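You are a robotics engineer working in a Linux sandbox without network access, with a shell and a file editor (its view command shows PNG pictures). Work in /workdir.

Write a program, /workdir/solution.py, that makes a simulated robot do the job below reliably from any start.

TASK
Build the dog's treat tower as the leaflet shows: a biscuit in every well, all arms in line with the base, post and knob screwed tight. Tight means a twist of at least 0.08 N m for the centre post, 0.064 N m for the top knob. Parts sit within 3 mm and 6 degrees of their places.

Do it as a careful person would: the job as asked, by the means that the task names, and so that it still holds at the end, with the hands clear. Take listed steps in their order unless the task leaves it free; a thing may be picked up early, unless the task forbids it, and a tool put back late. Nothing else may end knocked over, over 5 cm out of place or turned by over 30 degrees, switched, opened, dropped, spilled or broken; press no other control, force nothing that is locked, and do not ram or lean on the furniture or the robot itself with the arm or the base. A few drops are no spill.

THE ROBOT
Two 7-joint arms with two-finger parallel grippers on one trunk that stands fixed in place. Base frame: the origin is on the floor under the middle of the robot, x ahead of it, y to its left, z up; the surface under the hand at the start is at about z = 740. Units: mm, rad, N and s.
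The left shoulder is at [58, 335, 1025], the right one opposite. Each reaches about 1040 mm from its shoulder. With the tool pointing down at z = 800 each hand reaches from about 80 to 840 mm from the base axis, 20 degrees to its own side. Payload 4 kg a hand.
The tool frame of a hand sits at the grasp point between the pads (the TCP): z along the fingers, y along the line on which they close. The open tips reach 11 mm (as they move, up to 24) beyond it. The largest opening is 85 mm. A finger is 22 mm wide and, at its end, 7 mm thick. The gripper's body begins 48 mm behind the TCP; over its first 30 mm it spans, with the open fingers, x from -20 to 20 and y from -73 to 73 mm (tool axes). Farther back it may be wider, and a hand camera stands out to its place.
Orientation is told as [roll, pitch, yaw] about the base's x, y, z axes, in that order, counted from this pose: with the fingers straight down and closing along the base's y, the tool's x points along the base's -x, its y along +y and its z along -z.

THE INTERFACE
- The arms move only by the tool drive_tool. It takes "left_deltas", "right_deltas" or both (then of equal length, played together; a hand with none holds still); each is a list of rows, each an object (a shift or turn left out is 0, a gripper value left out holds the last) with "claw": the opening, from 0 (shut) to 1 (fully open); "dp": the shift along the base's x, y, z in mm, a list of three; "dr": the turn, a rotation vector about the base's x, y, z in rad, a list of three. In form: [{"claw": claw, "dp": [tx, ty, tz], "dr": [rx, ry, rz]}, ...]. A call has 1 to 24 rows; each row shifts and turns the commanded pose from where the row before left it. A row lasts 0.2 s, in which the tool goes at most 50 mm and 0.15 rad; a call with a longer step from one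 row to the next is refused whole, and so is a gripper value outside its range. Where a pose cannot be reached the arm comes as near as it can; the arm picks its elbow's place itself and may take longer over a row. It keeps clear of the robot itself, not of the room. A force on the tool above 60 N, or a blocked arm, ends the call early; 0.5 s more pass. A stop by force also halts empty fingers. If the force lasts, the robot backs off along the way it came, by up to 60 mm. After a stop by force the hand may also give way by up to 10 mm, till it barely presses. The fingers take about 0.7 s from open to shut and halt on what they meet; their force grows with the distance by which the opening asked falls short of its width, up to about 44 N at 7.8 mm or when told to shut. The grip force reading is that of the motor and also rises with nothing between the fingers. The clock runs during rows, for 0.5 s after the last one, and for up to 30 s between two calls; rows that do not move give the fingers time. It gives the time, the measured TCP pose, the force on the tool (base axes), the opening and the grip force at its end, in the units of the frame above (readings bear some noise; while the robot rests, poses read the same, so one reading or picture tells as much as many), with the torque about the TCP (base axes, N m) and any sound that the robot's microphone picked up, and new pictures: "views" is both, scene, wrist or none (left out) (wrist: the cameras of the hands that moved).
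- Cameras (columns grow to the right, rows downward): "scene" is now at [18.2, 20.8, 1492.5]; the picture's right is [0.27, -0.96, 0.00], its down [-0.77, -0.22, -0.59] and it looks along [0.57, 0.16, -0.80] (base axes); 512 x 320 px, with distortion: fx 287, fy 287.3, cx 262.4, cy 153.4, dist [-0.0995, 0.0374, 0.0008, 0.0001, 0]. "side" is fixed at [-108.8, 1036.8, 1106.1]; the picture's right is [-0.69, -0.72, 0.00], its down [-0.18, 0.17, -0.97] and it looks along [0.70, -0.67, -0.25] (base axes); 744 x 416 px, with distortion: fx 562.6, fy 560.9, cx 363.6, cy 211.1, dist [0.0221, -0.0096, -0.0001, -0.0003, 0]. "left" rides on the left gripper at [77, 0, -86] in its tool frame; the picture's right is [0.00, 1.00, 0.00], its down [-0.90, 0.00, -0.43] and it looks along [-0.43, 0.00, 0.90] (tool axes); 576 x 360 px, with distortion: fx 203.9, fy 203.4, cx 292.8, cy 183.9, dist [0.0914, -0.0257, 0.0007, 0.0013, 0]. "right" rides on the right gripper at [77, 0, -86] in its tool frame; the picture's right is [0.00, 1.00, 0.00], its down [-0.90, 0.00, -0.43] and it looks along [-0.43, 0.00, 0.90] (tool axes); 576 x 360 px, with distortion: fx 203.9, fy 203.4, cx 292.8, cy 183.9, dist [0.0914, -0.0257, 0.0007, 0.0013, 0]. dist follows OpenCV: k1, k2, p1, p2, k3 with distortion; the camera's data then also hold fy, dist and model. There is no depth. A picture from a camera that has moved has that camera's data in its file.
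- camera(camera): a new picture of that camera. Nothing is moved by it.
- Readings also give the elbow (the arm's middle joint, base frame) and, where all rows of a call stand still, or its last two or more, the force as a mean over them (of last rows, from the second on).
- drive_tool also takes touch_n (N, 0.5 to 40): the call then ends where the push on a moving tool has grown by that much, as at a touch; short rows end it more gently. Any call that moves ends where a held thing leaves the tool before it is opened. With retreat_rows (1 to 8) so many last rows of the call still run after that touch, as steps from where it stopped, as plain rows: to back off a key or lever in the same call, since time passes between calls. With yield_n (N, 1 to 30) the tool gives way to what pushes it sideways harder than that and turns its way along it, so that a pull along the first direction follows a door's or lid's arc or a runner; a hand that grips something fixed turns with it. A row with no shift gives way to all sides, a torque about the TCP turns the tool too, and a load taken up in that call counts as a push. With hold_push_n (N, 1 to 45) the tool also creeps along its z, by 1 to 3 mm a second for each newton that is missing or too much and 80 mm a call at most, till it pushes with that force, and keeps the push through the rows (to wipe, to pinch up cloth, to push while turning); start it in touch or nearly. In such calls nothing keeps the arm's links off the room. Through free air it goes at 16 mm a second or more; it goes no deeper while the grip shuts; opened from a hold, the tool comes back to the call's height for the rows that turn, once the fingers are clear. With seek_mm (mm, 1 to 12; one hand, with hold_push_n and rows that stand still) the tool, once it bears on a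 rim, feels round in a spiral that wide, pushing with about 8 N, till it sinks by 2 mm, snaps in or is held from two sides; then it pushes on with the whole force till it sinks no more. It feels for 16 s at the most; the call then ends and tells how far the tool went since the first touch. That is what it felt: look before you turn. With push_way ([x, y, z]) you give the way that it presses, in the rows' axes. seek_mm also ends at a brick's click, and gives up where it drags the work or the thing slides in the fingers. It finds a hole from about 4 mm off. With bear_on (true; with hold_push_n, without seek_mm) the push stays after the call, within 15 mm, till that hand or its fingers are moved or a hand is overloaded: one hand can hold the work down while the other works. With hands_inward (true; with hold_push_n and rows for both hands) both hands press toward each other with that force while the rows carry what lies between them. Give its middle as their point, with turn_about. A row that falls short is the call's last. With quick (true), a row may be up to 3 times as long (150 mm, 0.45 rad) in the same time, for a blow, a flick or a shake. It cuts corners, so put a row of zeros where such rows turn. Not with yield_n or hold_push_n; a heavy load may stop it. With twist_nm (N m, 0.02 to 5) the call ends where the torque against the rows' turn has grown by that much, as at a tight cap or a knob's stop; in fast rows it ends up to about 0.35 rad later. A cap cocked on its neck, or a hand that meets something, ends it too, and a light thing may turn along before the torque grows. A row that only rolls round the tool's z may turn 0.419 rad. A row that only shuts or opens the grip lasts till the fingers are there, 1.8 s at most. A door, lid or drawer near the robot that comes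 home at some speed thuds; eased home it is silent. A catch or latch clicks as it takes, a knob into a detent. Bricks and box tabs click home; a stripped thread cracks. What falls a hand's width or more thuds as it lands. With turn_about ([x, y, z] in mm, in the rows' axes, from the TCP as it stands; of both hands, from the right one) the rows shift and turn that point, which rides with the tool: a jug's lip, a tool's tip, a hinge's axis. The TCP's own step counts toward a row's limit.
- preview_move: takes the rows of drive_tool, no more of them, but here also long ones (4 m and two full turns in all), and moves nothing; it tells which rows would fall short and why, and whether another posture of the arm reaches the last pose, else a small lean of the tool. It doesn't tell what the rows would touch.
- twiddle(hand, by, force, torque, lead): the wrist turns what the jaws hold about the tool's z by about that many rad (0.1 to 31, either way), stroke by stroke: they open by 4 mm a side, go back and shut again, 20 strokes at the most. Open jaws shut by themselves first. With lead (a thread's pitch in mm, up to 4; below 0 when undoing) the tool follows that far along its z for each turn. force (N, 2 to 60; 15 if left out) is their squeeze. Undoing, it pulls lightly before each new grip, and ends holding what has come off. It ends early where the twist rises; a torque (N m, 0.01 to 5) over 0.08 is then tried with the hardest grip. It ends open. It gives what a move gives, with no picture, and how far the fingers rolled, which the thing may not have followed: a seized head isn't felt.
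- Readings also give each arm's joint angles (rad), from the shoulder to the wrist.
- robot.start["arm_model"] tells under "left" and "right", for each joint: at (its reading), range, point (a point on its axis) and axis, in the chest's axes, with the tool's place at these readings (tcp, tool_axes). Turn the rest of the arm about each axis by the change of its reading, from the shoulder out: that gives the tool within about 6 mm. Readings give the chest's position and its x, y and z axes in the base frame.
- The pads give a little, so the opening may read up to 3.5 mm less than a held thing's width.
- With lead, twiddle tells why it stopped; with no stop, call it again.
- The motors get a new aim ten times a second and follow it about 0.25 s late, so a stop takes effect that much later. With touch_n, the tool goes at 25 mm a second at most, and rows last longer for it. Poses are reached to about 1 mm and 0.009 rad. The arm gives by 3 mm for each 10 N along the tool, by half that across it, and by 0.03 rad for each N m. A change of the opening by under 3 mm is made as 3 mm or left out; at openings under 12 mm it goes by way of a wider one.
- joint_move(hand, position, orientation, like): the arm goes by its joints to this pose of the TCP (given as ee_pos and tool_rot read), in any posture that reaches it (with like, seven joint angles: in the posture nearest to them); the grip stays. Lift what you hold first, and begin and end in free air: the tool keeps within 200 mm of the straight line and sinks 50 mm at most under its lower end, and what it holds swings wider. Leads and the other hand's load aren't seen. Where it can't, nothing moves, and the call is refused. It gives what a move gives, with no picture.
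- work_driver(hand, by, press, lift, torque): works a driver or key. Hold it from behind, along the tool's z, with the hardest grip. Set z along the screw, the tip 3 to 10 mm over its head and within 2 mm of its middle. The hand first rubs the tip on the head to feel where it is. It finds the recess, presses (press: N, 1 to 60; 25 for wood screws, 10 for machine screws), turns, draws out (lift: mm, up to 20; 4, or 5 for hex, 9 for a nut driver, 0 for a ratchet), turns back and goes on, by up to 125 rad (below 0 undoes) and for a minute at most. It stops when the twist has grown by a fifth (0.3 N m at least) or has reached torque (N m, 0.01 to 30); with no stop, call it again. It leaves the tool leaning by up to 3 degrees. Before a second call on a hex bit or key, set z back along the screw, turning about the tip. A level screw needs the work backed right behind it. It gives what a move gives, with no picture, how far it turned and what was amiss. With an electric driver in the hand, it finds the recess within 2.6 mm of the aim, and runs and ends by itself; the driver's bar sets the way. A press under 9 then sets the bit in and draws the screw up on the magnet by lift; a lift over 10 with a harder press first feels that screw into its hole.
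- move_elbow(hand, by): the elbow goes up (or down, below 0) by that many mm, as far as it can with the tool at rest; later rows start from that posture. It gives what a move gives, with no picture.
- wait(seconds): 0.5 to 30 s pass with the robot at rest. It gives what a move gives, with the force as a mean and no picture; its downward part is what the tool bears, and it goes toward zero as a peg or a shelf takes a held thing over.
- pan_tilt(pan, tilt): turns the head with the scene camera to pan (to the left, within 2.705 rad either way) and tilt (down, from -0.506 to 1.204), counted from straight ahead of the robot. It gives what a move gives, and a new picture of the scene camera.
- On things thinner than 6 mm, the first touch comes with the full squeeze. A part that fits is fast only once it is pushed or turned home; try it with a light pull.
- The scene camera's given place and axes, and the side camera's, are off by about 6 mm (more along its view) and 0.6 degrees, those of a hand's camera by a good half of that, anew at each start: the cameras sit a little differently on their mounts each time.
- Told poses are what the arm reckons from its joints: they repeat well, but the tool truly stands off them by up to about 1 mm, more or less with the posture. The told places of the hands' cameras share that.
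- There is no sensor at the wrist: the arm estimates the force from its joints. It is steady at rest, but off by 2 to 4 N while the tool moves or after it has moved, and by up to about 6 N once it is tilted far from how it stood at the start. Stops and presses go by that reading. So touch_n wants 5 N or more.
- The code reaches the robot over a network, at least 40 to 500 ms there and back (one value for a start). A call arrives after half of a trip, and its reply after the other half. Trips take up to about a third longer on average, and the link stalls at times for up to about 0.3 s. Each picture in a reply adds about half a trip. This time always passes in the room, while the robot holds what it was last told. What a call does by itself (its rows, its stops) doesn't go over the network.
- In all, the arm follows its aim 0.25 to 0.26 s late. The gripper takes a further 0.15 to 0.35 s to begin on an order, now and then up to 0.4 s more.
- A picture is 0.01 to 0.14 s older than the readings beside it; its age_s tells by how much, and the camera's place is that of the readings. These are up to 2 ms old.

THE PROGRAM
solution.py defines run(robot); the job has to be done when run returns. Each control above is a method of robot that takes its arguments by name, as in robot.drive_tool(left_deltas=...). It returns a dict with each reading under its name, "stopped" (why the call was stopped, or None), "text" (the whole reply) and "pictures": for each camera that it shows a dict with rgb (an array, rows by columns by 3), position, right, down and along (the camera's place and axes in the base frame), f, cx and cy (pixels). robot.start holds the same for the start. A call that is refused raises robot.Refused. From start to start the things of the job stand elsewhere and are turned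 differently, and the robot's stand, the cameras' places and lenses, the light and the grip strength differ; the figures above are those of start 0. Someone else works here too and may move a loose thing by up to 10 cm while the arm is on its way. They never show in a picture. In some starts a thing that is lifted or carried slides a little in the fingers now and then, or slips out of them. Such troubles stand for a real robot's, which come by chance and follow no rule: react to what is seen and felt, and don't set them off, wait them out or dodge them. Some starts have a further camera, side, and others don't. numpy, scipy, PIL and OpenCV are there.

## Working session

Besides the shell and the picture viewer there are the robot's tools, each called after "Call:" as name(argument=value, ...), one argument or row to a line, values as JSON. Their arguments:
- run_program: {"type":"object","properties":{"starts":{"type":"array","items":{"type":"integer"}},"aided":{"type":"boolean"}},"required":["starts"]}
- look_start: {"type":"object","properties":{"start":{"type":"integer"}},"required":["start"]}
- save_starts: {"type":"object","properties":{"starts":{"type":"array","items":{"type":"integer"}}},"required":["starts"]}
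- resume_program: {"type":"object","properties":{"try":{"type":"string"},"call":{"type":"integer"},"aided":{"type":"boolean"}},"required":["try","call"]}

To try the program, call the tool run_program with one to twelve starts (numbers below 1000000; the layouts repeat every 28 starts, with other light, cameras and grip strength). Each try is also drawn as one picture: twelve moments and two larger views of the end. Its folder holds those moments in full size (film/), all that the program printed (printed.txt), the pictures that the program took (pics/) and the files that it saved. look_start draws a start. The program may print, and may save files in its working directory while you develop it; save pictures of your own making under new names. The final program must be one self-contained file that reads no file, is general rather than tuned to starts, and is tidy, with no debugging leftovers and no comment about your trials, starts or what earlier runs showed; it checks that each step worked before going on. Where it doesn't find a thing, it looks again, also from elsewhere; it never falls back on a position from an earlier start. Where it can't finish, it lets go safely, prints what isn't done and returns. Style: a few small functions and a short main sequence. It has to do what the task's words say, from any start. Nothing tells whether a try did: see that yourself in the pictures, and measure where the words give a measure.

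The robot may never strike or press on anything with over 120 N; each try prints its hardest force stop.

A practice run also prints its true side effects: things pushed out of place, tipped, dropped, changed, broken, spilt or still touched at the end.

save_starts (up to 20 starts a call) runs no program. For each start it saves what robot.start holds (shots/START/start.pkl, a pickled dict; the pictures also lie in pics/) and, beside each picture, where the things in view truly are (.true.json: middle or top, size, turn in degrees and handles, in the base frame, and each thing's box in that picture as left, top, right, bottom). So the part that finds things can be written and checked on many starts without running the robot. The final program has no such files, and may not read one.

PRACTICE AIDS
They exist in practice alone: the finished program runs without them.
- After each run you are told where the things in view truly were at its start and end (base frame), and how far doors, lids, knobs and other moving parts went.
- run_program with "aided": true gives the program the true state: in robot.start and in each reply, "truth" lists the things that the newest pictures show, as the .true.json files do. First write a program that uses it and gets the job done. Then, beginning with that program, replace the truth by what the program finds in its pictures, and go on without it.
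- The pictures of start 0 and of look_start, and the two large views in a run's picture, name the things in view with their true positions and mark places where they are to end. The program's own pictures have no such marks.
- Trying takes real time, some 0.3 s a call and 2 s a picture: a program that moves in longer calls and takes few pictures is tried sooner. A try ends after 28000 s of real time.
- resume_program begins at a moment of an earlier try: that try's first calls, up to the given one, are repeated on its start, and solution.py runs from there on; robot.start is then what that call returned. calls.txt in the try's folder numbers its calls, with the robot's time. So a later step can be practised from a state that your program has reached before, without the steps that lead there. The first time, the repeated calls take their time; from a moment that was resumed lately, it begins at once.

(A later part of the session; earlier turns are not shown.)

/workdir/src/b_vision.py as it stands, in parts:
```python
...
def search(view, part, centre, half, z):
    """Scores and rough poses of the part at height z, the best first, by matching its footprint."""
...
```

```bash
cd /workdir; for s in 5 4; do grep -E "seen|short|tightening|calib" -A0 runs/020_start$s/log.txt | grep -v "^--" | cut -c1-130; grep -B1 "short" runs/020_start$s/log.txt | grep tower; grep -A1 "tightening the top" runs/020_start$s/log.txt | tail -1; done; sed -n '/putting on the red/,/putting on the bis/p' runs/020_start2/log.txt | cut -c1-130;  sed -n '/putting on the yellow/,/putting on the bis/p' runs/020_start7/log.txt | cut -c1-130
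```

```text
[17 33] calib [-1.226 -5.383 -0.374 0.   0.   0.003 4.376 -1.755 -7.537 0.003 -0.002 -0.006 -0.22 ] 0.98 rms 0.39
[34 63] calib [ 0.555 -0.548 -0.362 0.   0.  -0.002 -0.877 0.064 -1.703 -0.   0.004 0.002 -0.251] 0.98 rms 0.37
[66 103] seen centre post 1.0 [0. 0.5] 0.0 T[-1.1, -0.0, 0.0] 0
[66 103] ===== tightening the centre post
[101 184] short 0 0.22 -0.01
[107 193] short 1 0.18 -0.05
[134 234] seen blue tier 0.99 [0.1 0.2] 0.2 T[-0.4, -1.0, 0.0] 0.0 0
[163 271] seen biscuit 0.73 [ 0.6 -0.7] 0.0 T[-1.3, -1.0, 0.0] 0
[189 305] seen biscuit 0.72 [1. 0.7] 0.0 T[-0.9, 0.1, 0.0] 0
[213 335] seen biscuit 1.0 [-0.8 0.6] 0.0 T[-1.6, -0.6, 0.0] 0
[240 372] seen yellow tier 0.88 [0.8 0.5] 0.2 T[-1.0, -0.6, 0.0] 0.2 0
[266 408] seen biscuit 0.73 [ 1. -0.9] 0.0 T[-0.2, -0.5, 20.0] 0
[289 436] seen biscuit 0.88 [ 1.5 -0.7] 0.0 T[0.1, -1.3, 0.0] 0
[314 468] seen biscuit 0.96 [-0.3 1. ] 0.0 T[-1.0, 0.3, 20.0] 0
[341 504] seen red tier 0.86 [-0.5 -0.2] 1.3 T[-0.6, -0.1, 0.0] 0.0 0
[368 537] seen biscuit 0.85 [-0.9 0.2] 0.0 T[-0.9, -1.0, 0.0] 0
[391 567] seen biscuit 0.69 [ 0.3 -1.5] 0.0 T[-0.6, -0.4, 0.0] 0
[416 599] seen biscuit 0.79 [-0.8 0.8] 0.0 T[-0.6, -0.7, 0.0] 0
[442 632] seen green cover 0.94 [ 0.2 -0.4] 1.0 T[-1.2, -0.4, 0.0] -0.3 0
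[467 664] seen spacer ring 0.86 [0.2 0.4] 0.0 T[-0.5, 0.4, 0.0] 0
[502 709] seen top knob 0.93 [ 0.9 -0.8] 0.0 
[502 709] ===== tightening the top knob
[554 837] short 0 0.34 -0.11
[101 184] tower 259 [-0.4 0.2] -0.008 T[-1.2, -0.2, 0.0] -0.5 0
[107 193] tower 256 [ 1.2 -1.2] -0.049 T[-1.0, -0.2, 0.0] -0.3 0
[554 837] tower 326 [0.8 0.7] -0.108 T[-0.7, -0.2, 0.0] 2.5 0
[505 716] tower 365 [-0.4 -0.1] 0.004 T[-1.0, -0.3, 0.0] 0.7 0
[18 32] calib [ 0.816 2.005 0.052 0.   0.  -0.007 -1.528 -0.234 0.851 -0.001 -0.004 0.007 -0.082] 0.97 rms 0.4
[48 77] calib [-2.8  -0.045 -0.662 0.   0.  -0.  -1.643 0.903 3.383 -0.003 -0.   0.001 -0.134] 0.97 rms 0.43
[80 117] seen centre post 1.0 [0.3 0.4] 0.0 T[-1.1, 1.1, 0.0] 0
[80 117] ===== tightening the centre post
[115 197] short 0 0.13 0.0
[120 203] short 1 0.17 -0.03
[149 241] seen blue tier 0.98 [-0.2 -0.3] 0.3 T[-1.0, -0.8, 0.0] 0.1 0
[178 277] seen biscuit 0.8 [-0.8 0.8] 0.0 T[-1.3, 1.0, 0.0] 0
[202 310] seen biscuit 0.85 [-1.7 0.7] 0.0 T[-1.3, -0.0, 0.0] 0
[227 341] seen biscuit 1.0 [-1.7 -0.2] 0.0 T[-1.8, -0.2, 0.0] 0
[254 379] seen yellow tier 0.93 [ 0.3 -0.7] 1.0 T[-1.9, -0.9, 0.0] -0.5 0
[280 415] seen biscuit 0.77 [0.5 1. ] 0.0 T[0.5, 1.3, 20.0] 0
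[306 447] seen biscuit 0.74 [-0.9 -0.4] 0.0 T[-0.5, -0.1, 20.0] 0
[330 476] seen biscuit 0.92 [-0.5 0.9] 0.0 T[-1.3, 1.1, 0.0] 0
[358 512] seen red tier 0.84 [ 0.2 -0. ] 1.3 T[-2.2, -0.4, 0.0] -0.0 0
[385 546] seen biscuit 0.62 [0. 0.8] 0.0 T[-0.9, 0.8, 0.0] 0
[412 580] seen biscuit 0.7 [-1.6 1.1] 0.0 T[-1.2, -0.1, 0.0] 0
[435 609] seen biscuit 0.7 [-2.9 3.1] 0.0 T[-2.4, 2.6, 40.0] 0
[463 643] seen green cover 0.97 [-0.3 0.2] 0.7 T[-1.4, -0.2, 0.0] -0.0 0
[491 676] seen spacer ring 0.95 [0.9 0.5] 0.0 T[-1.2, 0.1, 0.0] 0
[521 709] seen top knob 0.91 [ 0.9 -0.9] 0.0 
[521 709] ===== tightening the top knob
[570 830] short 0 0.19 -0.07
[575 838] short 1 0.34 -0.09
[115 197] tower 282 [-0.1 -0.1] 0.001 T[-0.6, 0.5, 0.0] 0.5 0
[120 203] tower 279 [-1. -0.3] -0.028 T[-0.6, 0.8, 0.0] -0.1 0
[570 830] tower 381 [0.4 1.3] -0.069 T[-0.2, 1.3, 0.0] 1.8 0
[575 838] tower 365 [-1.9 -0.5] -0.093 T[-0.3, 0.9, 0.0] 2.5 0
[524 716] tower 379 [-0.4 0.2] 0.002 T[-1.5, 0.6, 0.0] 0.8 0
[339 496] ===== putting on the red tier
[344 502] grasp red tier [785. 242. 740.] [-0.83 3.26 0.35 85.62]
[348 506] hover red tier 0.96 [ 0.1 -0.4 0. ] T[-0.1, -1.3, 0.0] 0.5 0 0.29
[352 512] grip 53.9 32.3 [ 0.3 -0.2 0.6]
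[356 517] load red tier 0.96 [ 0.51 0.13 -0.03 0.  0.  0.  -0.27] T[-0.7, -1.1, 1.3] 0.1 0
[356 517] tower 128 [ 1.4 -3. ] 0.001 T[-0.2, -1.3, 0.0] 0.2 0
[358 519] load red tier 0.94 [ 0.  0.21 -0.2 -0.  -0.  -0.  0.27] T[-0.8, -1.0, 1.1] 0.2 0
[358 519] sight 1.0 24 [-0.07 -0.02 0.24] T[-0.3, -1.0, 90.0] 0
[359 520] over [-0.4 -0.2]
[360 523] down [ 0.5 -0.7 1.1] [ 0.7 -0.2 4.7]
[365 529] tower 49 [-4.7 -7.6] 0.141 T[-5.0, -8.8, 0.0] 8.3 0
[365 529] TROUBLE the tower is not to be seen
[369 532] tower 99 [-0.2 -0.8] 0.008 T[-0.4, -2.1, 0.0] 0.6 0
[369 532] seen red tier 0.84 [0.1 0.1] -0.4 T[-0.8, -1.9, 0.0] 0.2 0
[370 535] ===== putting on the biscuit
[239 342] ===== putting on the yellow tier
[244 347] grasp yellow tier [553. 254. 740.] [-0.76 2.03 0.35 25.74]
[248 352] hover yellow tier 0.97 [-0.6 0.3 0. ] T[0.2, 1.5, 0.0] -0.5 0 0.6
[253 358] grip 54.1 29.2 [-0.1 -0. -0. ]
[257 363] load yellow tier 0.97 [ 0.39 0.09 0.39 -0.  -0.  -0.  0.34] T[0.8, 1.0, 0.8] -0.5 1
[257 363] tower 87 [0. 0.7] 0.005 T[0.6, 0.0, 0.0] 0.4 0
[259 365] load yellow tier 0.95 [ 0.08 0.09 0.09 -0.  0.  -0.  0.23] T[0.5, 1.4, 0.8] -0.5 0
[259 365] sight 0.85 17 [0.7 0.31 0.28] T[1.6, 0.8, 90.0] 0
[261 367] over [1. 0.4]
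[262 369] down [ 0.4 0.4 59.8] [-1. -3. -0.6]
[263 369] rub [577.5 70.5 -0.2] [-2.1 -2.3 3. ]
[264 370] rub [577.5 70.6 -0.3] [-3.4 -2.4 3.2]
[265 371] rub [577.5 71.  -0.5] [-3.2 -3.3 2.8]
[266 372] rub [577.2 70.9 -0.8] [-2.3 -3.  2.9]
[267 372] rub [577.1 70.8 -0.9] [-2.6 -1.9 3.4]
[268 373] rub [577.1 70.8 -0.9] [-2.4 -2.1 3.1]
[269 374] rub [577.2 70.8 -0.8] [-4.3 -0.5 4. ]
[270 375] rub [577.5 70.8 -0.9] [-6.5 -0.3 5.1]
[271 375] rub [577.3 70.9 -1. ] [-4.6 -2.  4.5]
[272 376] rub [577.3 71.  -1.1] [-4. -3.  4.2]
[273 377] rub [577.2 71.1 -1.2] [-2.5 -3.8 3.5]
[274 378] rub [576.3 71.6 -1.3] [-0.8 -5.2 1.8]
[275 381] down [-0.9 1.3 0.5] [-0.5 -6.7 2.4]
[280 387] tower 83 [-0.6 1. ] -0.001 T[-0.0, 1.0, 0.0] 0.3 0
[280 387] seen yellow tier 0.96 [0. 0.3] -0.0 T[0.5, 0.6, 0.0] 0.3 0
[281 390] ===== putting on the biscuit
```

```bash
cd /workdir; cat > dev/slides.py <<'E'
import sys,glob,re,numpy as np
for d in sorted(sum([glob.glob(f'runs/{a}*') for a in sys.argv[1:]],[])):
    out=[];n=0;B=[]
    for l in open(d+'/log.txt'):
        if '] grip' in l: n+=1; first=True
        m=re.search(r'\] load (.*?) ([\d.]+) \[(.*?)\]',l)
        if m:
            v=np.array(m[3].split(),float)
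            if m[1]=='biscuit': B.append([first,*v[:3],float(m[2])])
            if np.linalg.norm(v[:3])>2 or abs(v[4])>.03 or float(m[2])<.5: out.append(f'#{n}{"" if first else "b"} {m[1][:9]} {m[2]} {v[[0,2,4]].tolist()}')
            first=False
    B=np.array(B); print(d[5:],out,'| bisc first',B[B[:,0]>0,1:].mean(0).round(1),B[B[:,0]>0,1].std().round(1),'second sd',B[B[:,0]<1,1].std().round(1))
E
python3 dev/slides.py 020; grep -h "] grip" runs/020_start*/log.txt | awk '{print $4,$5}' | sort -n | awk '$1<30&&$1>20{a=a" "$1"/"$2} END{print a}' | cut -c1-700
```

```text
020_start1 ['#2b centre po 0.59 [-0.42, 1.32, 0.04]'] | bisc first [ 0.7 -0.1 -0.6  1. ] 0.4 second sd 0.2
020_start2 [] | bisc first [ 1.   0.1 -0.2  1. ] 0.4 second sd 0.2
020_start3 ['#3 blue tier 0.96 [0.3, -3.06, -0.07]', '#7 yellow ti 0.96 [0.23, -2.98, -0.07]'] | bisc first [ 0.7 -0.1 -0.4  1. ] 0.4 second sd 0.2
020_start4 [] | bisc first [ 0.6 -0.2 -0.5  0.9] 0.2 second sd 0.1
020_start5 ['#2 blue tier 0.94 [-0.21, -2.59, -0.03]', '#10 red tier 0.93 [0.32, -2.83, -0.03]'] | bisc first [ 0.8 -0.1 -0.8  1. ] 0.2 second sd 0.1
020_start6 [] | bisc first [ 0.8  0.  -0.6  1. ] 0.2 second sd 0.1
020_start7 [] | bisc first [ 0.8 -0.7 -0.3  1. ] 0.2 second sd 0.1
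020_start8 ['#10b red tier 0.94 [-0.3, 3.07, 0.07]'] | bisc first [ 0.7 -0.3 -0.8  1. ] 0.3 second sd 0.1
 25.1/7.6 25.1/7.7 25.1/7.7 25.1/7.9 25.2/10.2 25.2/10.9 25.2/11.3 25.2/7.3 25.2/7.8 25.2/8.1 25.2/8.2 25.2/8.5 25.2/8.7 25.2/8.7 25.2/8.8 25.2/8.8 25.2/9.1 25.3/10.2 25.3/11.4 25.3/11.6 25.3/5.0 25.3/5.1 25.3/5.7 25.3/5.7 25.3/5.8 25.3/6.4 25.3/6.8 25.3/7.0 25.3/7.1 25.3/7.3 25.3/7.7 25.3/8.3 25.3/8.8 25.3/8.9 25.3/9.1 25.3/9.1 25.3/9.3 25.3/9.8 25.3/9.8 25.5/10.2 25.5/10.8 25.5/11.3 25.5/11.7 25.5/11.7 25.5/12.0 25.5/7.1 25.5/7.6 25.5/7.8 25.5/7.9 25.5/7.9 25.5/8.0 25.5/8.1 25.5/8.1 25.5/8.3 25.5/8.3 25.5/8.5 25.5/8.6 25.5/8.6 25.5/8.6 25.5/8.7 25.5/9.4 25.5/9.6 25.5/9.6 25.5/9.8 25.6/10.9 25.6/11.2 25.6/11.3 25.7/10.0 25.7/7.7 25.7/7.9 25.7/7.9 25.7/7.9
```

```bash
cd /workdir && ls && wc -l src/*.py && cat src/a_parts.py src/b_vision.py
```

```text
build.py
dev
mont.py
pics
runs
shots
solution.py
src
start0
v
  140 src/a_parts.py
  197 src/b_vision.py
  132 src/c_arm.py
  209 src/d_pick.py
  230 src/e_build.py
   85 src/f_main.py
   32 src/z_dbg.py
 1025 total
"""Builds the dog's treat tower with two arms and their hand cameras. Units: mm, rad, N."""
from collections import namedtuple

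import cv2
import numpy as np
from scipy.spatial import cKDTree
from scipy.spatial.transform import Rotation

TABLE = 740.0
UP = np.array([0.0, 0.0, 1.0])
THIRD = 2 * np.pi / 3
MOUNT = np.array([76.9, 0.0, -85.8])                # hand camera in the tool frame
MOUNT_AXES = np.array([[0, 1, 0], [-0.9025, 0, -0.4307], [-0.4307, 0, 0.9025]]).T


class Failed(Exception):
    """A step that could not be done."""


# ---------------------------------------------------------------- geometry

def unit(angle):
    return np.array([np.cos(angle), np.sin(angle), 0.0])


def wrap(angle, period=2 * np.pi):
    return (angle + period / 2) % period - period / 2


def gap(a, b):
    """Distance on the table."""
    return np.hypot(a[0] - b[0], a[1] - b[1])


def at_height(point, z):
    return np.array([point[0], point[1], z], float)


def frame(axes, origin):
    pose = np.eye(4)
    pose[:3, :3], pose[:3, 3] = axes, origin
    return pose


def nudge(values):
    """The pose of a shift and a rotation vector."""
    return frame(Rotation.from_rotvec(values[3:6]).as_matrix(), values[:3])


def level_pose(origin, yaw=0.0):
    return nudge([*origin, 0, 0, yaw])


def tool_pose(origin, yaw, tilt, roll=0.0):
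    """A positive tilt raises the camera's side of the hand."""
    return frame(Rotation.from_euler("xyz", [roll, tilt, yaw]).as_matrix() * [-1, 1, -1], origin)


def place_of(pose):
    return pose[:3, 3]


def yaw_of(pose):
    return np.arctan2(pose[1, 0], pose[0, 0])


def transform(pose, points):
    return points @ pose[:3, :3].T + pose[:3, 3]


# ---------------------------------------------------------------- shapes

def rings(*sections, centre=(0, 0, 0)):
    """Points round a convex body that has these (radius, height) sections."""
    circle = np.array([unit(a) for a in np.linspace(0, 2 * np.pi, 40, endpoint=False)])
    return np.vstack([circle * r + UP * z + centre for r, z in sections])


def star(length, radius, height):
    """Three round-ended arms, the first along x."""
    end = (radius, 0), (radius, height)
    return [np.vstack([rings(*end), rings(*end, centre=unit(k * THIRD) * length)]) for k in range(3)]


def box(xs, ys, zs):
    return np.array([[x, y, z] for x in xs for y in ys for z in zs], float)


def finger_reach(opening):
    """How far the fingertips stand beyond the TCP."""
    return np.sqrt(57 ** 2 - (opening / 2 - 6) ** 2) - 33


def finger_shape(opening):
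    """Convex pieces of the pads and their links, in the tool frame."""
    y, tip = opening / 2, finger_reach(opening)
    pad = np.vstack([box((-11, 11), (y, y + 7), (tip,)), box((-11, 11), (y, y + 12), (tip - 38,))])
    link = np.vstack([box((-17, 17), (y + 3, y + 24), (tip - 44,)), box((-20, 20), (14, y + 32), (-78,))])
    return [pad, link, pad * [1, -1, 1], link * [1, -1, 1]]


def hand_points(opening):
    """Points all over the fingers, the gripper's body and the camera, in the tool frame."""
    pieces = finger_shape(opening) + [box((-45, 45), (-45, 45), (-78, -160)), box((45, 102), (-25, 25), (-68, -120))]
    return np.unique([a + t * (b - a) for piece in pieces for a in piece for b in piece for t in (0.25, 0.5, 1)], axis=0)


def shaft(bottom):
    """The white length of the post from this height above its lower end."""
    return [rings((8, bottom), (8, 89), (7, 90))]


# A part's origin is the middle of its underside; its shape is a list of convex pieces.
Part = namedtuple("Part", "name colour shape height width arm")
BASE = Part("base", "wood", star(72, 36, 30), 30, 72, 72)
BLUE = Part("blue tier", "blue", star(66, 27, 20), 20, 54, 66)
YELLOW = BLUE._replace(name="yellow tier", colour="yellow")
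RED = BLUE._replace(name="red tier", colour="red")
COVER = Part("green cover", "green", star(66, 27, 12), 12, 54, 66)
BISCUIT = Part("biscuit", "biscuit", [rings((11.7, 0), (12.7, 1), (12.7, 12), (11.7, 13))], 13, 26, 0)
RING = Part("spacer ring", "white", [rings((18, 0), (18, 10))], 10, 36, 0)
KNOB = Part("top knob", "orange", [rings((18.5, 0), (20.2, 2.5), (20.2, 17), (17.5, 22), (12, 24))], 24, 42, 0)
POST = Part("centre post", "white", shaft(8), 102, 16, 0)
SHOULDER = POST._replace(colour="grey", shape=[rings((8, -4), (8, -1), (7, 0))])
HOLDER = Part("post holder", "biscuit", [rings((42, 0), (42, 28))], 28, 84, 0)

# Ranges of hue (degrees), saturation and brightness (the table's is 1).
COLOURS = {
    "table": ((-60, 300), (0, 0.36), (0.3, 1.7)),
    "white": ((-60, 300), (0, 0.22), (1.7, 99)),
    "grey": ((-60, 300), (0, 0.28), (0.7, 99)),
    "wood": ((4, 40), (0.17, 0.75), (0.3, 2.6)),
    "biscuit": ((18, 39), (0.38, 0.85), (0.7, 99)),
    "orange": ((8, 36), (0.6, 1), (1.0, 99)),
    "yellow": ((41, 66), (0.42, 1), (0.7, 99)),
    "green": ((85, 160), (0.22, 1), (0.4, 99)),
    "blue": ((205, 245), (0.48, 1), (0.4, 99)),
    "red": ((-25, 9), (0.48, 1), (0.4, 99)),
}


# ---------------------------------------------------------------- seeing

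class View:
    """A hand camera's picture, with the camera's pose and the pixels that nothing hides."""

    def __init__(self, picture, opening, mount_error, table_colour=None):
        self.lens = picture
        told = frame(np.array([picture[k] for k in ("right", "down", "along")]).T, picture["position"])
        self.camera = told @ mount_error
        self.tool = told @ np.linalg.inv(frame(MOUNT_AXES, MOUNT))
        self.rgb = np.asarray(picture["rgb"], np.float32)
        self.free = np.ones(self.rgb.shape[:2], np.float32)
        self.hide(finger_shape(opening), self.tool)
        self.table_colour = self.commonest_colour() if table_colour is None else table_colour
        balanced = cv2.GaussianBlur(self.rgb, (0, 0), 0.7) / self.table_colour * [0.93, 0.97, 1.1]
        self.hsv = cv2.cvtColor(balanced.astype(np.float32), cv2.COLOR_RGB2HSV)
        self.hsv[..., 0] = (self.hsv[..., 0] + 60) % 360 - 60

    def commonest_colour(self):
        """The colour of the bare table, by which the picture's white balance is set."""
        pixels = self.project(table_grid((690, 30), 220, 6.0, TABLE))
        colours = sample(cv2.blur(self.rgb, (3, 3)), pixels)[sample(self.free, pixels) > 0.9] + 1
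        tones = np.log(colours) - 0.8 * np.log(colours).mean(axis=1, keepdims=True)
        alike = cKDTree(tones).query_ball_point(tones, 0.07)
        return np.median(colours[max(alike, key=len)], axis=0)

    def mask(self, colour):
        low, high = np.array(COLOURS[colour]).T
        return np.all((self.hsv >= low) & (self.hsv <= high), axis=2).astype(np.float32)

    def rays(self, points):
        local = transform(np.linalg.inv(self.camera), points)
        return local[..., :2] / np.maximum(local[..., 2:], 5.0)

    def project(self, points):
        x, y = np.moveaxis(self.rays(points), -1, 0)
        k1, k2, p1, p2, _ = self.lens["dist"]
        r = np.minimum(x * x + y * y, 3.0)
        gain = 1 + k1 * r + k2 * r * r
        u = x * gain + 2 * p1 * x * y + p2 * (r + 2 * x * x)
        v = y * gain + 2 * p2 * x * y + p1 * (r + 2 * y * y)
        return np.stack([self.lens["cx"] + self.lens["f"] * u, self.lens["cy"] + self.lens["fy"] * v], -1)

    def contour(self, piece):
        """Points on the outline of a convex piece, and the outline's direction there."""
        rays = self.rays(piece).astype(np.float32)
        order = cv2.convexHull(rays, returnPoints=False).ravel()
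        order = np.append(order, order[0])
        run = np.append(0, np.cumsum(np.linalg.norm(np.diff(rays[order], axis=0), axis=1))) * self.lens["f"]
        marks = np.linspace(0, run[-1], int(np.clip(run[-1] / 2.5, 24, 400)), endpoint=False)
        points, ahead = (np.array([np.interp(m, run, c) for c in piece[order].T]).T for m in (marks, marks + 0.1))
        return points, ahead

    def silhouette(self, shape, pose):
        image = np.zeros(self.free.shape, np.uint8)
        for piece in shape:
            pixels = np.clip(self.project(self.contour(transform(pose, piece))[0]), -9999, 9999)
            cv2.fillPoly(image, [np.round(pixels * 16).astype(np.int32)], 1, shift=4)
        return image

    def hide(self, shape, pose):
        """Leaves out the pixels that this body covers."""
        self.free *= 1 - cv2.dilate(self.silhouette(shape, pose), np.ones((7, 7), np.uint8))

    def plan(self, image, grid):
        """The image as it lies on a grid of points."""
        return sample(image * self.free, self.project(grid))


def sample(image, pixels):
    return cv2.remap(image, pixels.astype(np.float32), None, cv2.INTER_LINEAR)


def table_grid(centre, half, step, z):
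    ticks = np.arange(-half, half + step / 2, step)
    xs, ys = np.meshgrid(centre[0] + ticks, centre[1] + ticks, indexing="ij")
    return np.stack([xs, ys, np.full_like(xs, z)], -1)


def rim_distance(part, offsets, yaw):
    """How far these points, counted from the part's middle, lie outside its footprint."""
    distances = []
    for k in range(3):
        way = unit(yaw + k * THIRD)[:2]
        along = np.clip(offsets[..., :2] @ way, 0, part.arm)
        distances.append(np.linalg.norm(offsets[..., :2] - along[..., None] * way, axis=-1))
    return np.min(distances, axis=0) - part.width / 2


def search(view, part, centre, half, z):
    """Scores and rough poses of the part at height z, the best first, by matching its footprint."""
    step = 4.0 if part.arm else 2.0
    grid = table_grid(centre, half, step, z + part.height / 2)
    seen = view.plan(view.mask(part.colour), grid)
    offsets = table_grid((0, 0), 4 * np.ceil((part.arm + part.width / 2 + 16) / 4), step, 0)
    yaws, scores = np.arange(0, THIRD if part.arm else 0.01, 0.1), []
    for yaw in yaws:
        rim = rim_distance(part, offsets, yaw)
        bore = rim < -12 if part is RING else np.zeros(rim.shape, bool)
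        inside, outside = (rim < -1) & ~bore, (rim > 5) & (rim < 13)
        kernel = inside / inside.sum() - outside / outside.sum() - 0.3 * bore / max(bore.sum(), 1)
        scores.append(cv2.filter2D(seen, -1, kernel.astype(np.float32), borderType=cv2.BORDER_CONSTANT))
    best, matches = np.max(scores, axis=0), []
    while best.max() > 0.4 and len(matches) < 14:
        i, j = np.unravel_index(best.argmax(), best.shape)
        yaw = yaws[np.argmax([score[i, j] for score in scores])]
        matches.append((best[i, j], level_pose(at_height(grid[i, j], z), yaw)))
        best[np.linalg.norm(grid - grid[i, j], axis=-1) < 0.8 * part.width + part.arm] = 0
    return matches


def edges(view, part, pose, mask, span):
    """The part's visible outline: its points, their normals in the picture, where the
    picture has the edge of the part's colour along each, and how clear that edge is."""
    contours = [view.contour(transform(pose, piece)) for piece in part.shape]
    points, ahead = (np.vstack(c) for c in zip(*contours))
    pixels = view.project(points)
    normals = (view.project(ahead) - pixels)[:, ::-1] * [1, -1]
    normals /= np.linalg.norm(normals, axis=1, keepdims=True) + 1e-9
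    clear = view.free * (1 - view.silhouette(part.shape, pose))
    keep = sample(clear, (pixels + 2.5 * normals)[:, None])[:, 0] > 0.9
    if not keep.any():
        return points[keep], normals[keep], pixels[keep], np.zeros(0)
    points, pixels, normals = points[keep], pixels[keep], normals[keep]
    steps = np.arange(-span - 4, span + 4.1, 0.5)
    lines = pixels[:, None] + steps[:, None] * normals[:, None]
    member = cv2.blur(sample(mask, lines), (5, 1))
    colours = cv2.GaussianBlur(sample(view.rgb, lines), (7, 1), 1.2)
    slope = np.linalg.norm(colours[:, 9:-7] - colours[:, 7:-9], axis=2)
    change = np.clip(member[:, 3:-13] - member[:, 13:-3], 0, 1) * (sample(view.free, lines)[:, 8:-8] > 0.9)
    peak = np.clip((slope * change ** 2).argmax(axis=1), 1, slope.shape[1] - 2)
    rows = np.arange(len(peak))
    a, b, c = (slope[rows, peak + k] for k in (-1, 0, 1))
    shift = steps[8 + peak] + np.clip(0.25 * (c - a) / np.maximum(2 * b - a - c, 1e-3), -0.75, 0.75)
    return points, normals, pixels + shift[:, None] * normals, change[rows, peak] * np.minimum(b / 8, 1)


def fit(views, parts, start, spread, mount_spread=(0,) * 6):
    """Fits the outlines of parts that share one pose to the pictures. The spreads tell how far
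    that pose (in its own axes) and the camera may be off."""
    scale = np.array([*spread, *mount_spread, 0.4])
    values, loose = np.zeros(13), np.flatnonzero(scale)
    pairs = [(view, part, view.mask(part.colour)) for view in views for part in parts]
    cameras = [view.camera for view in views]

    def pose_for(trial):
        for view, camera in zip(views, cameras):
            view.camera = camera @ nudge(trial[6:12])
        return start @ nudge(trial)

    def misses(trial):
        move = pose_for(trial) @ np.linalg.inv(pose)
        return np.concatenate([((found - view.project(transform(move, points))) * normals).sum(axis=1) - trial[12]
                               for (view, _, _), (points, normals, found, _) in zip(pairs, outlines)])

    for span in (12, 12, 8, 5, 3, 2, 2):
        pose = pose_for(values)
        outlines = [edges(view, part, pose, mask, span) for view, part, mask in pairs]
        clarity = np.concatenate([outline[3] for outline in outlines])
        for _ in range(3):
            miss = misses(values)
            slopes = np.array([(miss - misses(values + 0.01 * scale * np.eye(13)[k])) / 0.01 for k in loose])
            weighted = slopes * clarity / (1 + (miss * 4 / span) ** 2)
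            step = np.linalg.solve(weighted @ slopes.T + np.eye(len(loose)),
                                   weighted @ miss - values[loose] / scale[loose])
            values[loose] += step * scale[loose]
    good = np.sum((np.abs(misses(values)) < 1.3) & (clarity > 0.3))
    pose_for(np.zeros(13))
    fit.last = values, miss, clarity  # DBG
    return Fit(start @ nudge(values), good / max(len(clarity), 20), good, nudge(values[6:12]))


# The pose found, the share and the number of outline points that agree, and the camera's correction.
Fit = namedtuple("Fit", "pose share points mount")
ON_TABLE = (8, 8, 0, 0, 0, 0.1)


def spot(view, part, centre, half):
    """Poses of such parts that lie loose in the picture, the clearest first."""
    floor = TABLE + (4 if part is BISCUIT or part is POST else 0)
    model = POST._replace(shape=shaft(24)) if part is POST else part
    rated = []
    for score, pose in search(view, HOLDER if part is POST else part, centre, half, TABLE):
        found = fit([view], [model], level_pose(at_height(place_of(pose), floor), yaw_of(pose)), ON_TABLE)
        spot.log.append((score, found.share, found.pose))  # DBG
        if score + found.share > (1.52 if part is BISCUIT else 1.15) and 350 < place_of(found.pose)[0] < 990:
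            rated.append((score + found.share, found.pose))
    return [pose for _, pose in sorted(rated, key=lambda pair: -pair[0])]
spot.log = []  # DBG


def clutter(view, centre, half):
    """Points round the centre where the picture shows something other than bare table."""
    grid = table_grid(centre, half, 4.0, TABLE + 10)
    return grid[view.plan(1 - view.mask("table"), grid) > 0.5]
```

```bash
cd /workdir && cat src/c_arm.py src/d_pick.py
```

```text
# ---------------------------------------------------------------- moving

TRAVEL = 920.0          # TCP height at which a hand and its load clear all parts
WRIST = 309.4           # from the TCP back to the wrist
STRETCH = 720.0         # from the shoulder to the wrist at most
ROLL = 2.6              # how far the last joint may turn either way


class Arm:
    def __init__(self, robot, name, readings):
        self.robot, self.name, self.readings = robot, name, readings
        self.side = 1 if name == "left" else -1
        self.shoulder = np.array(readings["chest position"]) + [58, 335 * self.side, 0]
        self.offset = np.zeros(3)       # from the TCP that the readings tell to the one that the camera tells
        self.mount_error = np.eye(4)
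        self.table_colour = None
        self.load = None                # the part in the fingers
        self.hold = None                # its pose in the tool frame
        self.origin = None              # the place, yaw and tilt at which it was taken

    def reading(self, key):
        return np.array(self.readings[f"{self.name}_{key}"], float)

    @property
    def place(self):
        return self.reading("ee_pos") + self.offset

    @property
    def tilt(self):
        return self.reading("tool_rot")[1]

    @property
    def yaw(self):
        """The tool's yaw, counted through whole turns by the last joint."""
        rough = self.outward(self.place) - self.side * self.reading("joint angles")[6]
        return rough + wrap(self.reading("tool_rot")[2] - rough)

    @property
    def pose(self):
        return tool_pose(self.place, self.yaw, self.tilt, self.reading("tool_rot")[0])

    def outward(self, point):
        """The yaw that has the camera on the far side and the last joint in its middle."""
        return np.arctan2(point[1] - self.shoulder[1], point[0] - self.shoulder[0]) + self.side * np.pi

    def nearest_yaw(self, point, yaw, period=2 * np.pi):
        return self.outward(point) + wrap(yaw - self.outward(point), period)

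    def reaches(self, place, yaw, tilt):
        wrist = transform(tool_pose(place, yaw, tilt), -WRIST * UP)
        return np.linalg.norm(wrist - self.shoulder) < STRETCH and abs(yaw - self.outward(place)) < ROLL + 0.1

    def within_reach(self, place, yaw, tilt):
        """The place, drawn toward the shoulder as far as needed."""
        inward = at_height(self.shoulder - place, 0) / gap(self.shoulder, place)
        return next((place + inward * d for d in range(0, 400, 5) if self.reaches(place + inward * d, yaw, tilt)), place)

    def drive(self, rows, **options):
        """Plays the rows; tells whether something stopped them."""
        for first in range(0, len(rows), 24):
            self.readings.update(self.robot.drive_tool(**{f"{self.name}_deltas": rows[first:first + 24]}, **options))
            if self.readings["stopped"]:
                dbg('stop', self.readings["stopped"][:90], self.place.round(1), self.reading('wrist_force'), self.reading('grip_width')) if 'touch_n' not in options else 0  # DBG
                break
        if self.load and self.reading("grip_width") < self.load.width - (2.2 if self.load is BISCUIT else 7):
            name, self.load = self.load.name, None
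            dbg('LOST', self.place.round(), self.readings["stopped"], self.readings["text"][-300:] if 'thud' in self.readings["text"] else '')  # DBG
            raise Failed(f"the {name} has left the fingers")
        return bool(self.readings["stopped"])

    def rows_to(self, place, yaw, tilt, step):
        shift, turn = place - self.place, np.array([yaw - self.yaw, tilt - self.tilt])
        count = int(np.ceil(max(1, np.linalg.norm(shift) / step, np.linalg.norm(turn) / 0.135)))
        poses = [self.pose] + [tool_pose(place, *([yaw, tilt] - turn * k / count)) for k in range(count - 1, -1, -1)]
        return [{"dp": (shift / count).tolist(), "dr": Rotation.from_matrix(b[:3, :3] @ a[:3, :3].T).as_rotvec().tolist()}
                for a, b in zip(poses, poses[1:])]

    def go(self, place, yaw=None, tilt=None, within=4.0, step=45):
        """A straight move through free air, corrected until it is within so many mm."""
        yaw, tilt = self.yaw if yaw is None else yaw, self.tilt if tilt is None else tilt
        for _ in range(3):
            self.drive(self.rows_to(place, yaw, tilt, step))
            if gap(self.place, place) < within and abs(self.place[2] - place[2]) < max(within, 1.5):
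                return
        if np.linalg.norm(self.place - place) > 5:
            raise Failed(f"the {self.name} hand does not get to {np.round(place)}")

    def lower(self, depth, step=5.0):
        """Goes straight down; tells whether it touched something on the way."""
        count = int(np.ceil(depth / step))
        return self.drive([{"dp": [0, 0, -depth / count]}] * count, touch_n=8)

    def rise(self):
        if self.place[2] < TRAVEL - 5:
            self.go(self.within_reach(at_height(self.place, TRAVEL), self.yaw, self.tilt))

    def travel(self, place, yaw, tilt, within=4.0):
        """Goes up, across and down to the place."""
        self.rise()
        if place[2] < TRAVEL:
            self.go(self.within_reach(at_height(place, TRAVEL), yaw, tilt), yaw, tilt)
        self.go(place, yaw, tilt, within)

    def park(self):
        place = self.shoulder + [340, 110 * self.side, -45]
        self.travel(place, self.outward(place), 0.35)

    def grip(self, opening):
        self.drive([{"claw": opening / 85}])

    def release(self, opening):
        self.load = None
        self.grip(opening)

    def look(self):
        picture = self.robot.camera(camera=self.name)["pictures"][self.name]
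        view = View(picture, self.reading("grip_width"), self.mount_error, self.table_colour)
        self.table_colour = view.table_colour
        self.offset = place_of(view.tool) - self.reading("ee_pos")
        return view

    def look_at(self, point, height=TRAVEL + 10, turn=0.0):
        """A picture with the tool at this height, pointing at the point."""
        yaw = self.outward(point) + turn
        for tilt in np.arange(0.35, 0.9, 0.05):
            place = at_height(point + unit(yaw) * (height - point[2]) * np.tan(tilt), height)
            if self.reaches(place, yaw, tilt):
                break
        self.travel(self.within_reach(place, yaw, tilt), yaw, tilt)
        return self.look()


# ---------------------------------------------------------------- finding and taking

SURVEY = [(620, 290, 0.0), (780, 300, 0.0), (500, 330, 0.0), (620, 0, 0.0), (640, 560, 0.0), (620, 250, 1.2),
          (620, 250, -1.2)]         # x, y toward the arm's own side, and turn of the hand


class Tower:
    """The base's pose and what has been put on it."""

    def __init__(self):
        self.pose, self.layers, self.has_post = level_pose([620, 60, TABLE]), [(BASE, 0.0)], False

    @property
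    def top(self):
        part, z = self.layers[-1]
        return TABLE + z + part.height

    def point(self, z, arm=0, radius=0.0):
        return at_height(place_of(self.pose) + unit(yaw_of(self.pose) + arm * THIRD) * radius, z)

    def parts(self):
        """The parts as they look in the base's frame."""
        layers = self.layers + [(POST._replace(shape=shaft(min(self.top - POST_HOME, 88))), POST_HOME - TABLE)] * self.has_post
        return [part._replace(shape=[piece + UP * z for piece in part.shape]) for part, z in layers]

    def obstacles(self):
        """Points on its tops."""
        points = []
        for part, z in self.layers + [(POST, POST_HOME - TABLE)] * self.has_post:
            grid = table_grid(place_of(self.pose), 112, 4.0, TABLE + z + part.height)
            points.append(grid[rim_distance(part, grid - place_of(self.pose), yaw_of(self.pose)) < 2])
        return np.vstack(points)


def find(arm, part, tower, hint=None):
    """A close picture of a loose part and the poses of all such parts in it."""
    def poses_in(view, centre, half):
        if tower.has_post:
            view.hide([piece for layer in tower.parts() for piece in layer.shape], tower.pose)
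        return spot(view, part, centre, half)

    def hints():
        if hint is not None:
            yield hint
        for x, y, turn in SURVEY:
            point = np.array([x, y * arm.side, TABLE])
            yield from map(place_of, poses_in(arm.look_at(point, 1030, turn), point, 440)[:2])

    arm.grip(85)
    for point in hints():
        view = arm.look_at(at_height(point, TABLE), TRAVEL + (50 if part.arm or part is POST else 10))
        poses = poses_in(view, point, 240)
        if poses:
            return view, poses
    raise Failed(f"no {part.name} is to be seen")


def calibrate(arm, tower):
    """Finds the base, and how the camera sits on the hand, by turning and shifting the hand over it."""
    view, poses = find(arm, BASE, Tower(), place_of(tower.pose))
    centre, views = at_height(place_of(poses[0]), TRAVEL + 15), [view]
    centre = arm.within_reach(centre, arm.outward(centre), 0)
    for turn, drop, back in ((0.8, 0, 90), (2.35, 0, 0), (0.8, 110, 0), (-2.35, 110, 0), (-0.8, 0, 0), (-0.8, 50, 90)):
        yaw = arm.outward(centre) + turn
        arm.go(centre + unit(yaw) * back - UP * drop, yaw, 0, within=1.5)
        views.append(arm.look())
    found = fit(views, [BASE], poses[0], (8, 8, 0.5, 0, 0, 0.1), (3, 3, 4, 0.006, 0.006, 0.006))
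    dbg('calib', fit.last[0].round(3), round(found.share, 2), 'rms', np.sqrt(np.average(np.minimum(fit.last[1]**2,1), weights=fit.last[2])).round(2))  # DBG
    if found.share < 0.8:
        raise Failed("the pictures of the base do not agree")
    arm.mount_error = arm.mount_error @ found.mount
    tower.pose = level_pose(at_height(place_of(found.pose), TABLE), yaw_of(found.pose))


def grasp_place(part, pose, yaw, tilt):
    """Where the TCP goes to take the part; a plate is taken by its arm that points along yaw."""
    tip = finger_reach(part.width)
    way = tool_pose(np.zeros(3), yaw, tilt)[:3, 2]
    if part is POST:
        return place_of(pose) + UP * 70 - way * 5
    spare = {BASE.name: 10, BISCUIT.name: 4, KNOB.name: 5}.get(part.name, 2)
    pads = place_of(pose) + unit(yaw) * {0: 0, BLUE.arm: 41, BASE.arm: 56}[part.arm]
    return at_height(pads - way * (tip - 8 - 5 * tilt), pads[2] + spare + tip * np.cos(tilt) + 11 * np.sin(tilt))


def open_width(part):
    return min(85, part.width + (16 if part is BISCUIT else 22))


def clearance(place, yaw, tilt, opening, obstacles):
    """The least room between the hand and obstacles, given as points on their tops."""
    hand, room = transform(tool_pose(place, yaw, tilt), hand_points(opening)), 99.0
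    for top in np.unique(obstacles[:, 2]):
        low = hand[hand[:, 2] < top + 6, :2]
        if len(low):
            room = min(room, cKDTree(obstacles[obstacles[:, 2] == top, :2]).query(low)[0].min())
    return room


def obstacles_round(view, part, pose, others, tower):
    """What the hand has to miss when it takes this part."""
    centre = place_of(pose)
    if part is BISCUIT:
        points = np.vstack([np.zeros((0, 3))] + [rings((13, 13), centre=place_of(other)) for other in others])
    else:
        free = view.free.copy()
        view.hide([piece * [1.12, 1.12, 1] for piece in part.shape] if part is not POST else [rings((54, -4), (54, 102))], pose)
        points = clutter(view, centre, 160) + UP * 20
        view.free = free
    return np.vstack([points, tower.obstacles()])


def plan_grasp(arm, part, pose, obstacles, least_tilt=0.0):
    """The yaw and tilt that reach the part with room to spare, as upright as may be, and their cost."""
    centre, options = place_of(pose), []
    turns = yaw_of(pose) + THIRD * np.arange(3) if part.arm else arm.outward(centre) + np.arange(-1.6, 1.7, 0.2)
    for yaw in (arm.nearest_yaw(centre, turn) for turn in turns):
        for tilt in np.arange(0.35 if part.arm else 0.6 if part is RING else least_tilt, 0.9, 0.05):
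            place = grasp_place(part, pose, yaw, tilt)
            if arm.reaches(at_height(place, TRAVEL), yaw, tilt):
                room = clearance(place, yaw, tilt, open_width(part), obstacles)
                options.append((tilt + 0.1 * abs(yaw - arm.outward(centre)) - 0.1 * min(room, 12), yaw, tilt, room))
                break
    if not options:
        raise Failed(f"the {part.name} is out of reach")
    dbg('grasp', part.name, centre.round(), np.round(min(options), 2))  # DBG
    return min(options)[:3]


def close_on(arm, part, pose, yaw, tilt):
    """Goes over the part, looks whether it is still there, goes down and shuts the fingers on it."""
    model = POST._replace(shape=shaft(24)) if part is POST else part
    pose = level_pose(place_of(pose), yaw)
    arm.grip(open_width(part))
    arm.travel(grasp_place(part, pose, yaw, tilt) + UP * (60 if part is POST else 40), yaw, tilt)
    found = fit([arm.look()], [model], pose, ON_TABLE if part.arm else (8, 8, 0, 0, 0, 0))
    dbg('hover', part.name, round(found.share, 2), (place_of(found.pose) - place_of(pose)).round(1), off_truth(part, found.pose), round(fit.last[0][12], 2))  # DBG
    if found.share < 0.45 or gap(place_of(found.pose), place_of(pose)) > 8:
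        raise Failed(f"the {part.name} is not where it was")
    yaw = arm.nearest_yaw(place_of(pose), yaw_of(found.pose))
    place = grasp_place(part, found.pose, yaw, tilt)
    arm.go(place + UP * (50 if part is POST else 28), yaw, tilt, within=0.7)
    if arm.lower(arm.place[2] - place[2]) and arm.place[2] > place[2] + 3:
        raise Failed(f"the fingers met something above the {part.name}")
    arm.grip(part.width - 3.5 if part is BISCUIT else 0)
    dbg('grip', arm.reading('grip_width'), arm.reading('grip_force'), (arm.place - place).round(1))  # DBG
    if not -(2.2 if part is BISCUIT else 5) < arm.reading("grip_width") - part.width < 3:
        raise Failed(f"the fingers have not got the {part.name}")
    arm.load, arm.hold, arm.origin = part, np.linalg.inv(arm.pose) @ found.pose, (arm.place, yaw, tilt)
    arm.hold[1, 3] = 0


def take(arm, part, tower, hints, least_tilt=0.0):
    """Finds such a part and lifts it. Of several, the one nearest to the tower is taken first."""
    view, poses = find(arm, part, tower, hints.get(part.name))
    if part is not BISCUIT:
        poses = poses[:1]
    plans = []
    for pose in sorted(poses, key=lambda pose: gap(place_of(pose), place_of(tower.pose)))[:3]:
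        obstacles = obstacles_round(view, part, pose, [other for other in poses if other is not pose], tower)
        cost, yaw, tilt = plan_grasp(arm, part, pose, obstacles, least_tilt)
        plans.append((cost + 0.1 * len(plans), yaw, tilt, pose))
    _, yaw, tilt, pose = min(plans, key=lambda plan: plan[0])
    hints[part.name] = np.mean([place_of(pose) for pose in poses], axis=0)
    close_on(arm, part, pose, yaw, tilt)
    arm.go(arm.place + UP * 35, step=15)
    arm.rise()


def plan_slide(arms, pose, blocked):
    """A free straight way for the base to a roomy place that both hands reach upright: its shift and turn."""
    centre, tree = place_of(pose), cKDTree(blocked[:, :2])
    spine = np.array([unit(k * THIRD) * r for k in range(3) for r in np.linspace(0, BASE.arm, 5)])

    def cost(shift, turn):
        poses = [level_pose(centre + shift * t, yaw_of(pose) + turn * t) for t in np.linspace(0.1, 1, 10)]
        room = tree.query([transform(each, spine)[:, :2] for each in poses])[0].min(axis=1) - BASE.width / 2
        if shift.any() and (room.min() < 10 or centre[0] + shift[0] < 490):
            return np.inf
        far = max(gap(centre + shift, arm.shoulder) for arm in arms)
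        return max(far - 645, 0) + 2 * max(far - 695, 0) + 0.1 * np.linalg.norm(shift) + 15 * abs(turn) - 1.5 * min(room[-1], 40)

    moves = [(np.array([x, y, 0.0]), turn) for x in range(-280, 1, 20) for y in range(-160, 161, 20)
             for turn in ((-0.5, -0.25, 0, 0.25, 0.5) if x or y else (0,))]
    return min(moves, key=lambda move: cost(*move))


def set_up_base(arms, tower):
    """Finds the base and, if it stands too far off, slides it nearer."""
    arm = arms[0]
    calibrate(arm, tower)
    centre = place_of(tower.pose)
    if max(gap(centre, each.shoulder) for each in arms) < 665:
        return
    view = arm.look_at(centre - [110, 0, 0], 1040)
    grid = table_grid(centre, 400, 5.0, TABLE + 10)
    blocked = grid[view.plan(view.mask("table"), grid) < 0.75]
    blocked = blocked[rim_distance(BASE, blocked - centre, yaw_of(tower.pose)) > 16]
    move = plan_slide(arms, tower.pose, blocked)
    dbg('slide', centre.round(), move)  # DBG
    if move[0].any():
        _, yaw, tilt = plan_grasp(arm, BASE, tower.pose, blocked + UP * 20)
        close_on(arm, BASE, tower.pose, yaw, tilt)
        goal = level_pose(place_of(arm.pose @ arm.hold) + move[0], arm.yaw + move[1])
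        arm.go(place_for(arm, place_of(goal), arm.yaw + move[1], tilt), arm.yaw + move[1], tilt, step=10)
        tower.pose = level_pose(at_height(place_of(arm.pose @ arm.hold), TABLE), yaw_of(arm.pose @ arm.hold))
        arm.release(85)
```

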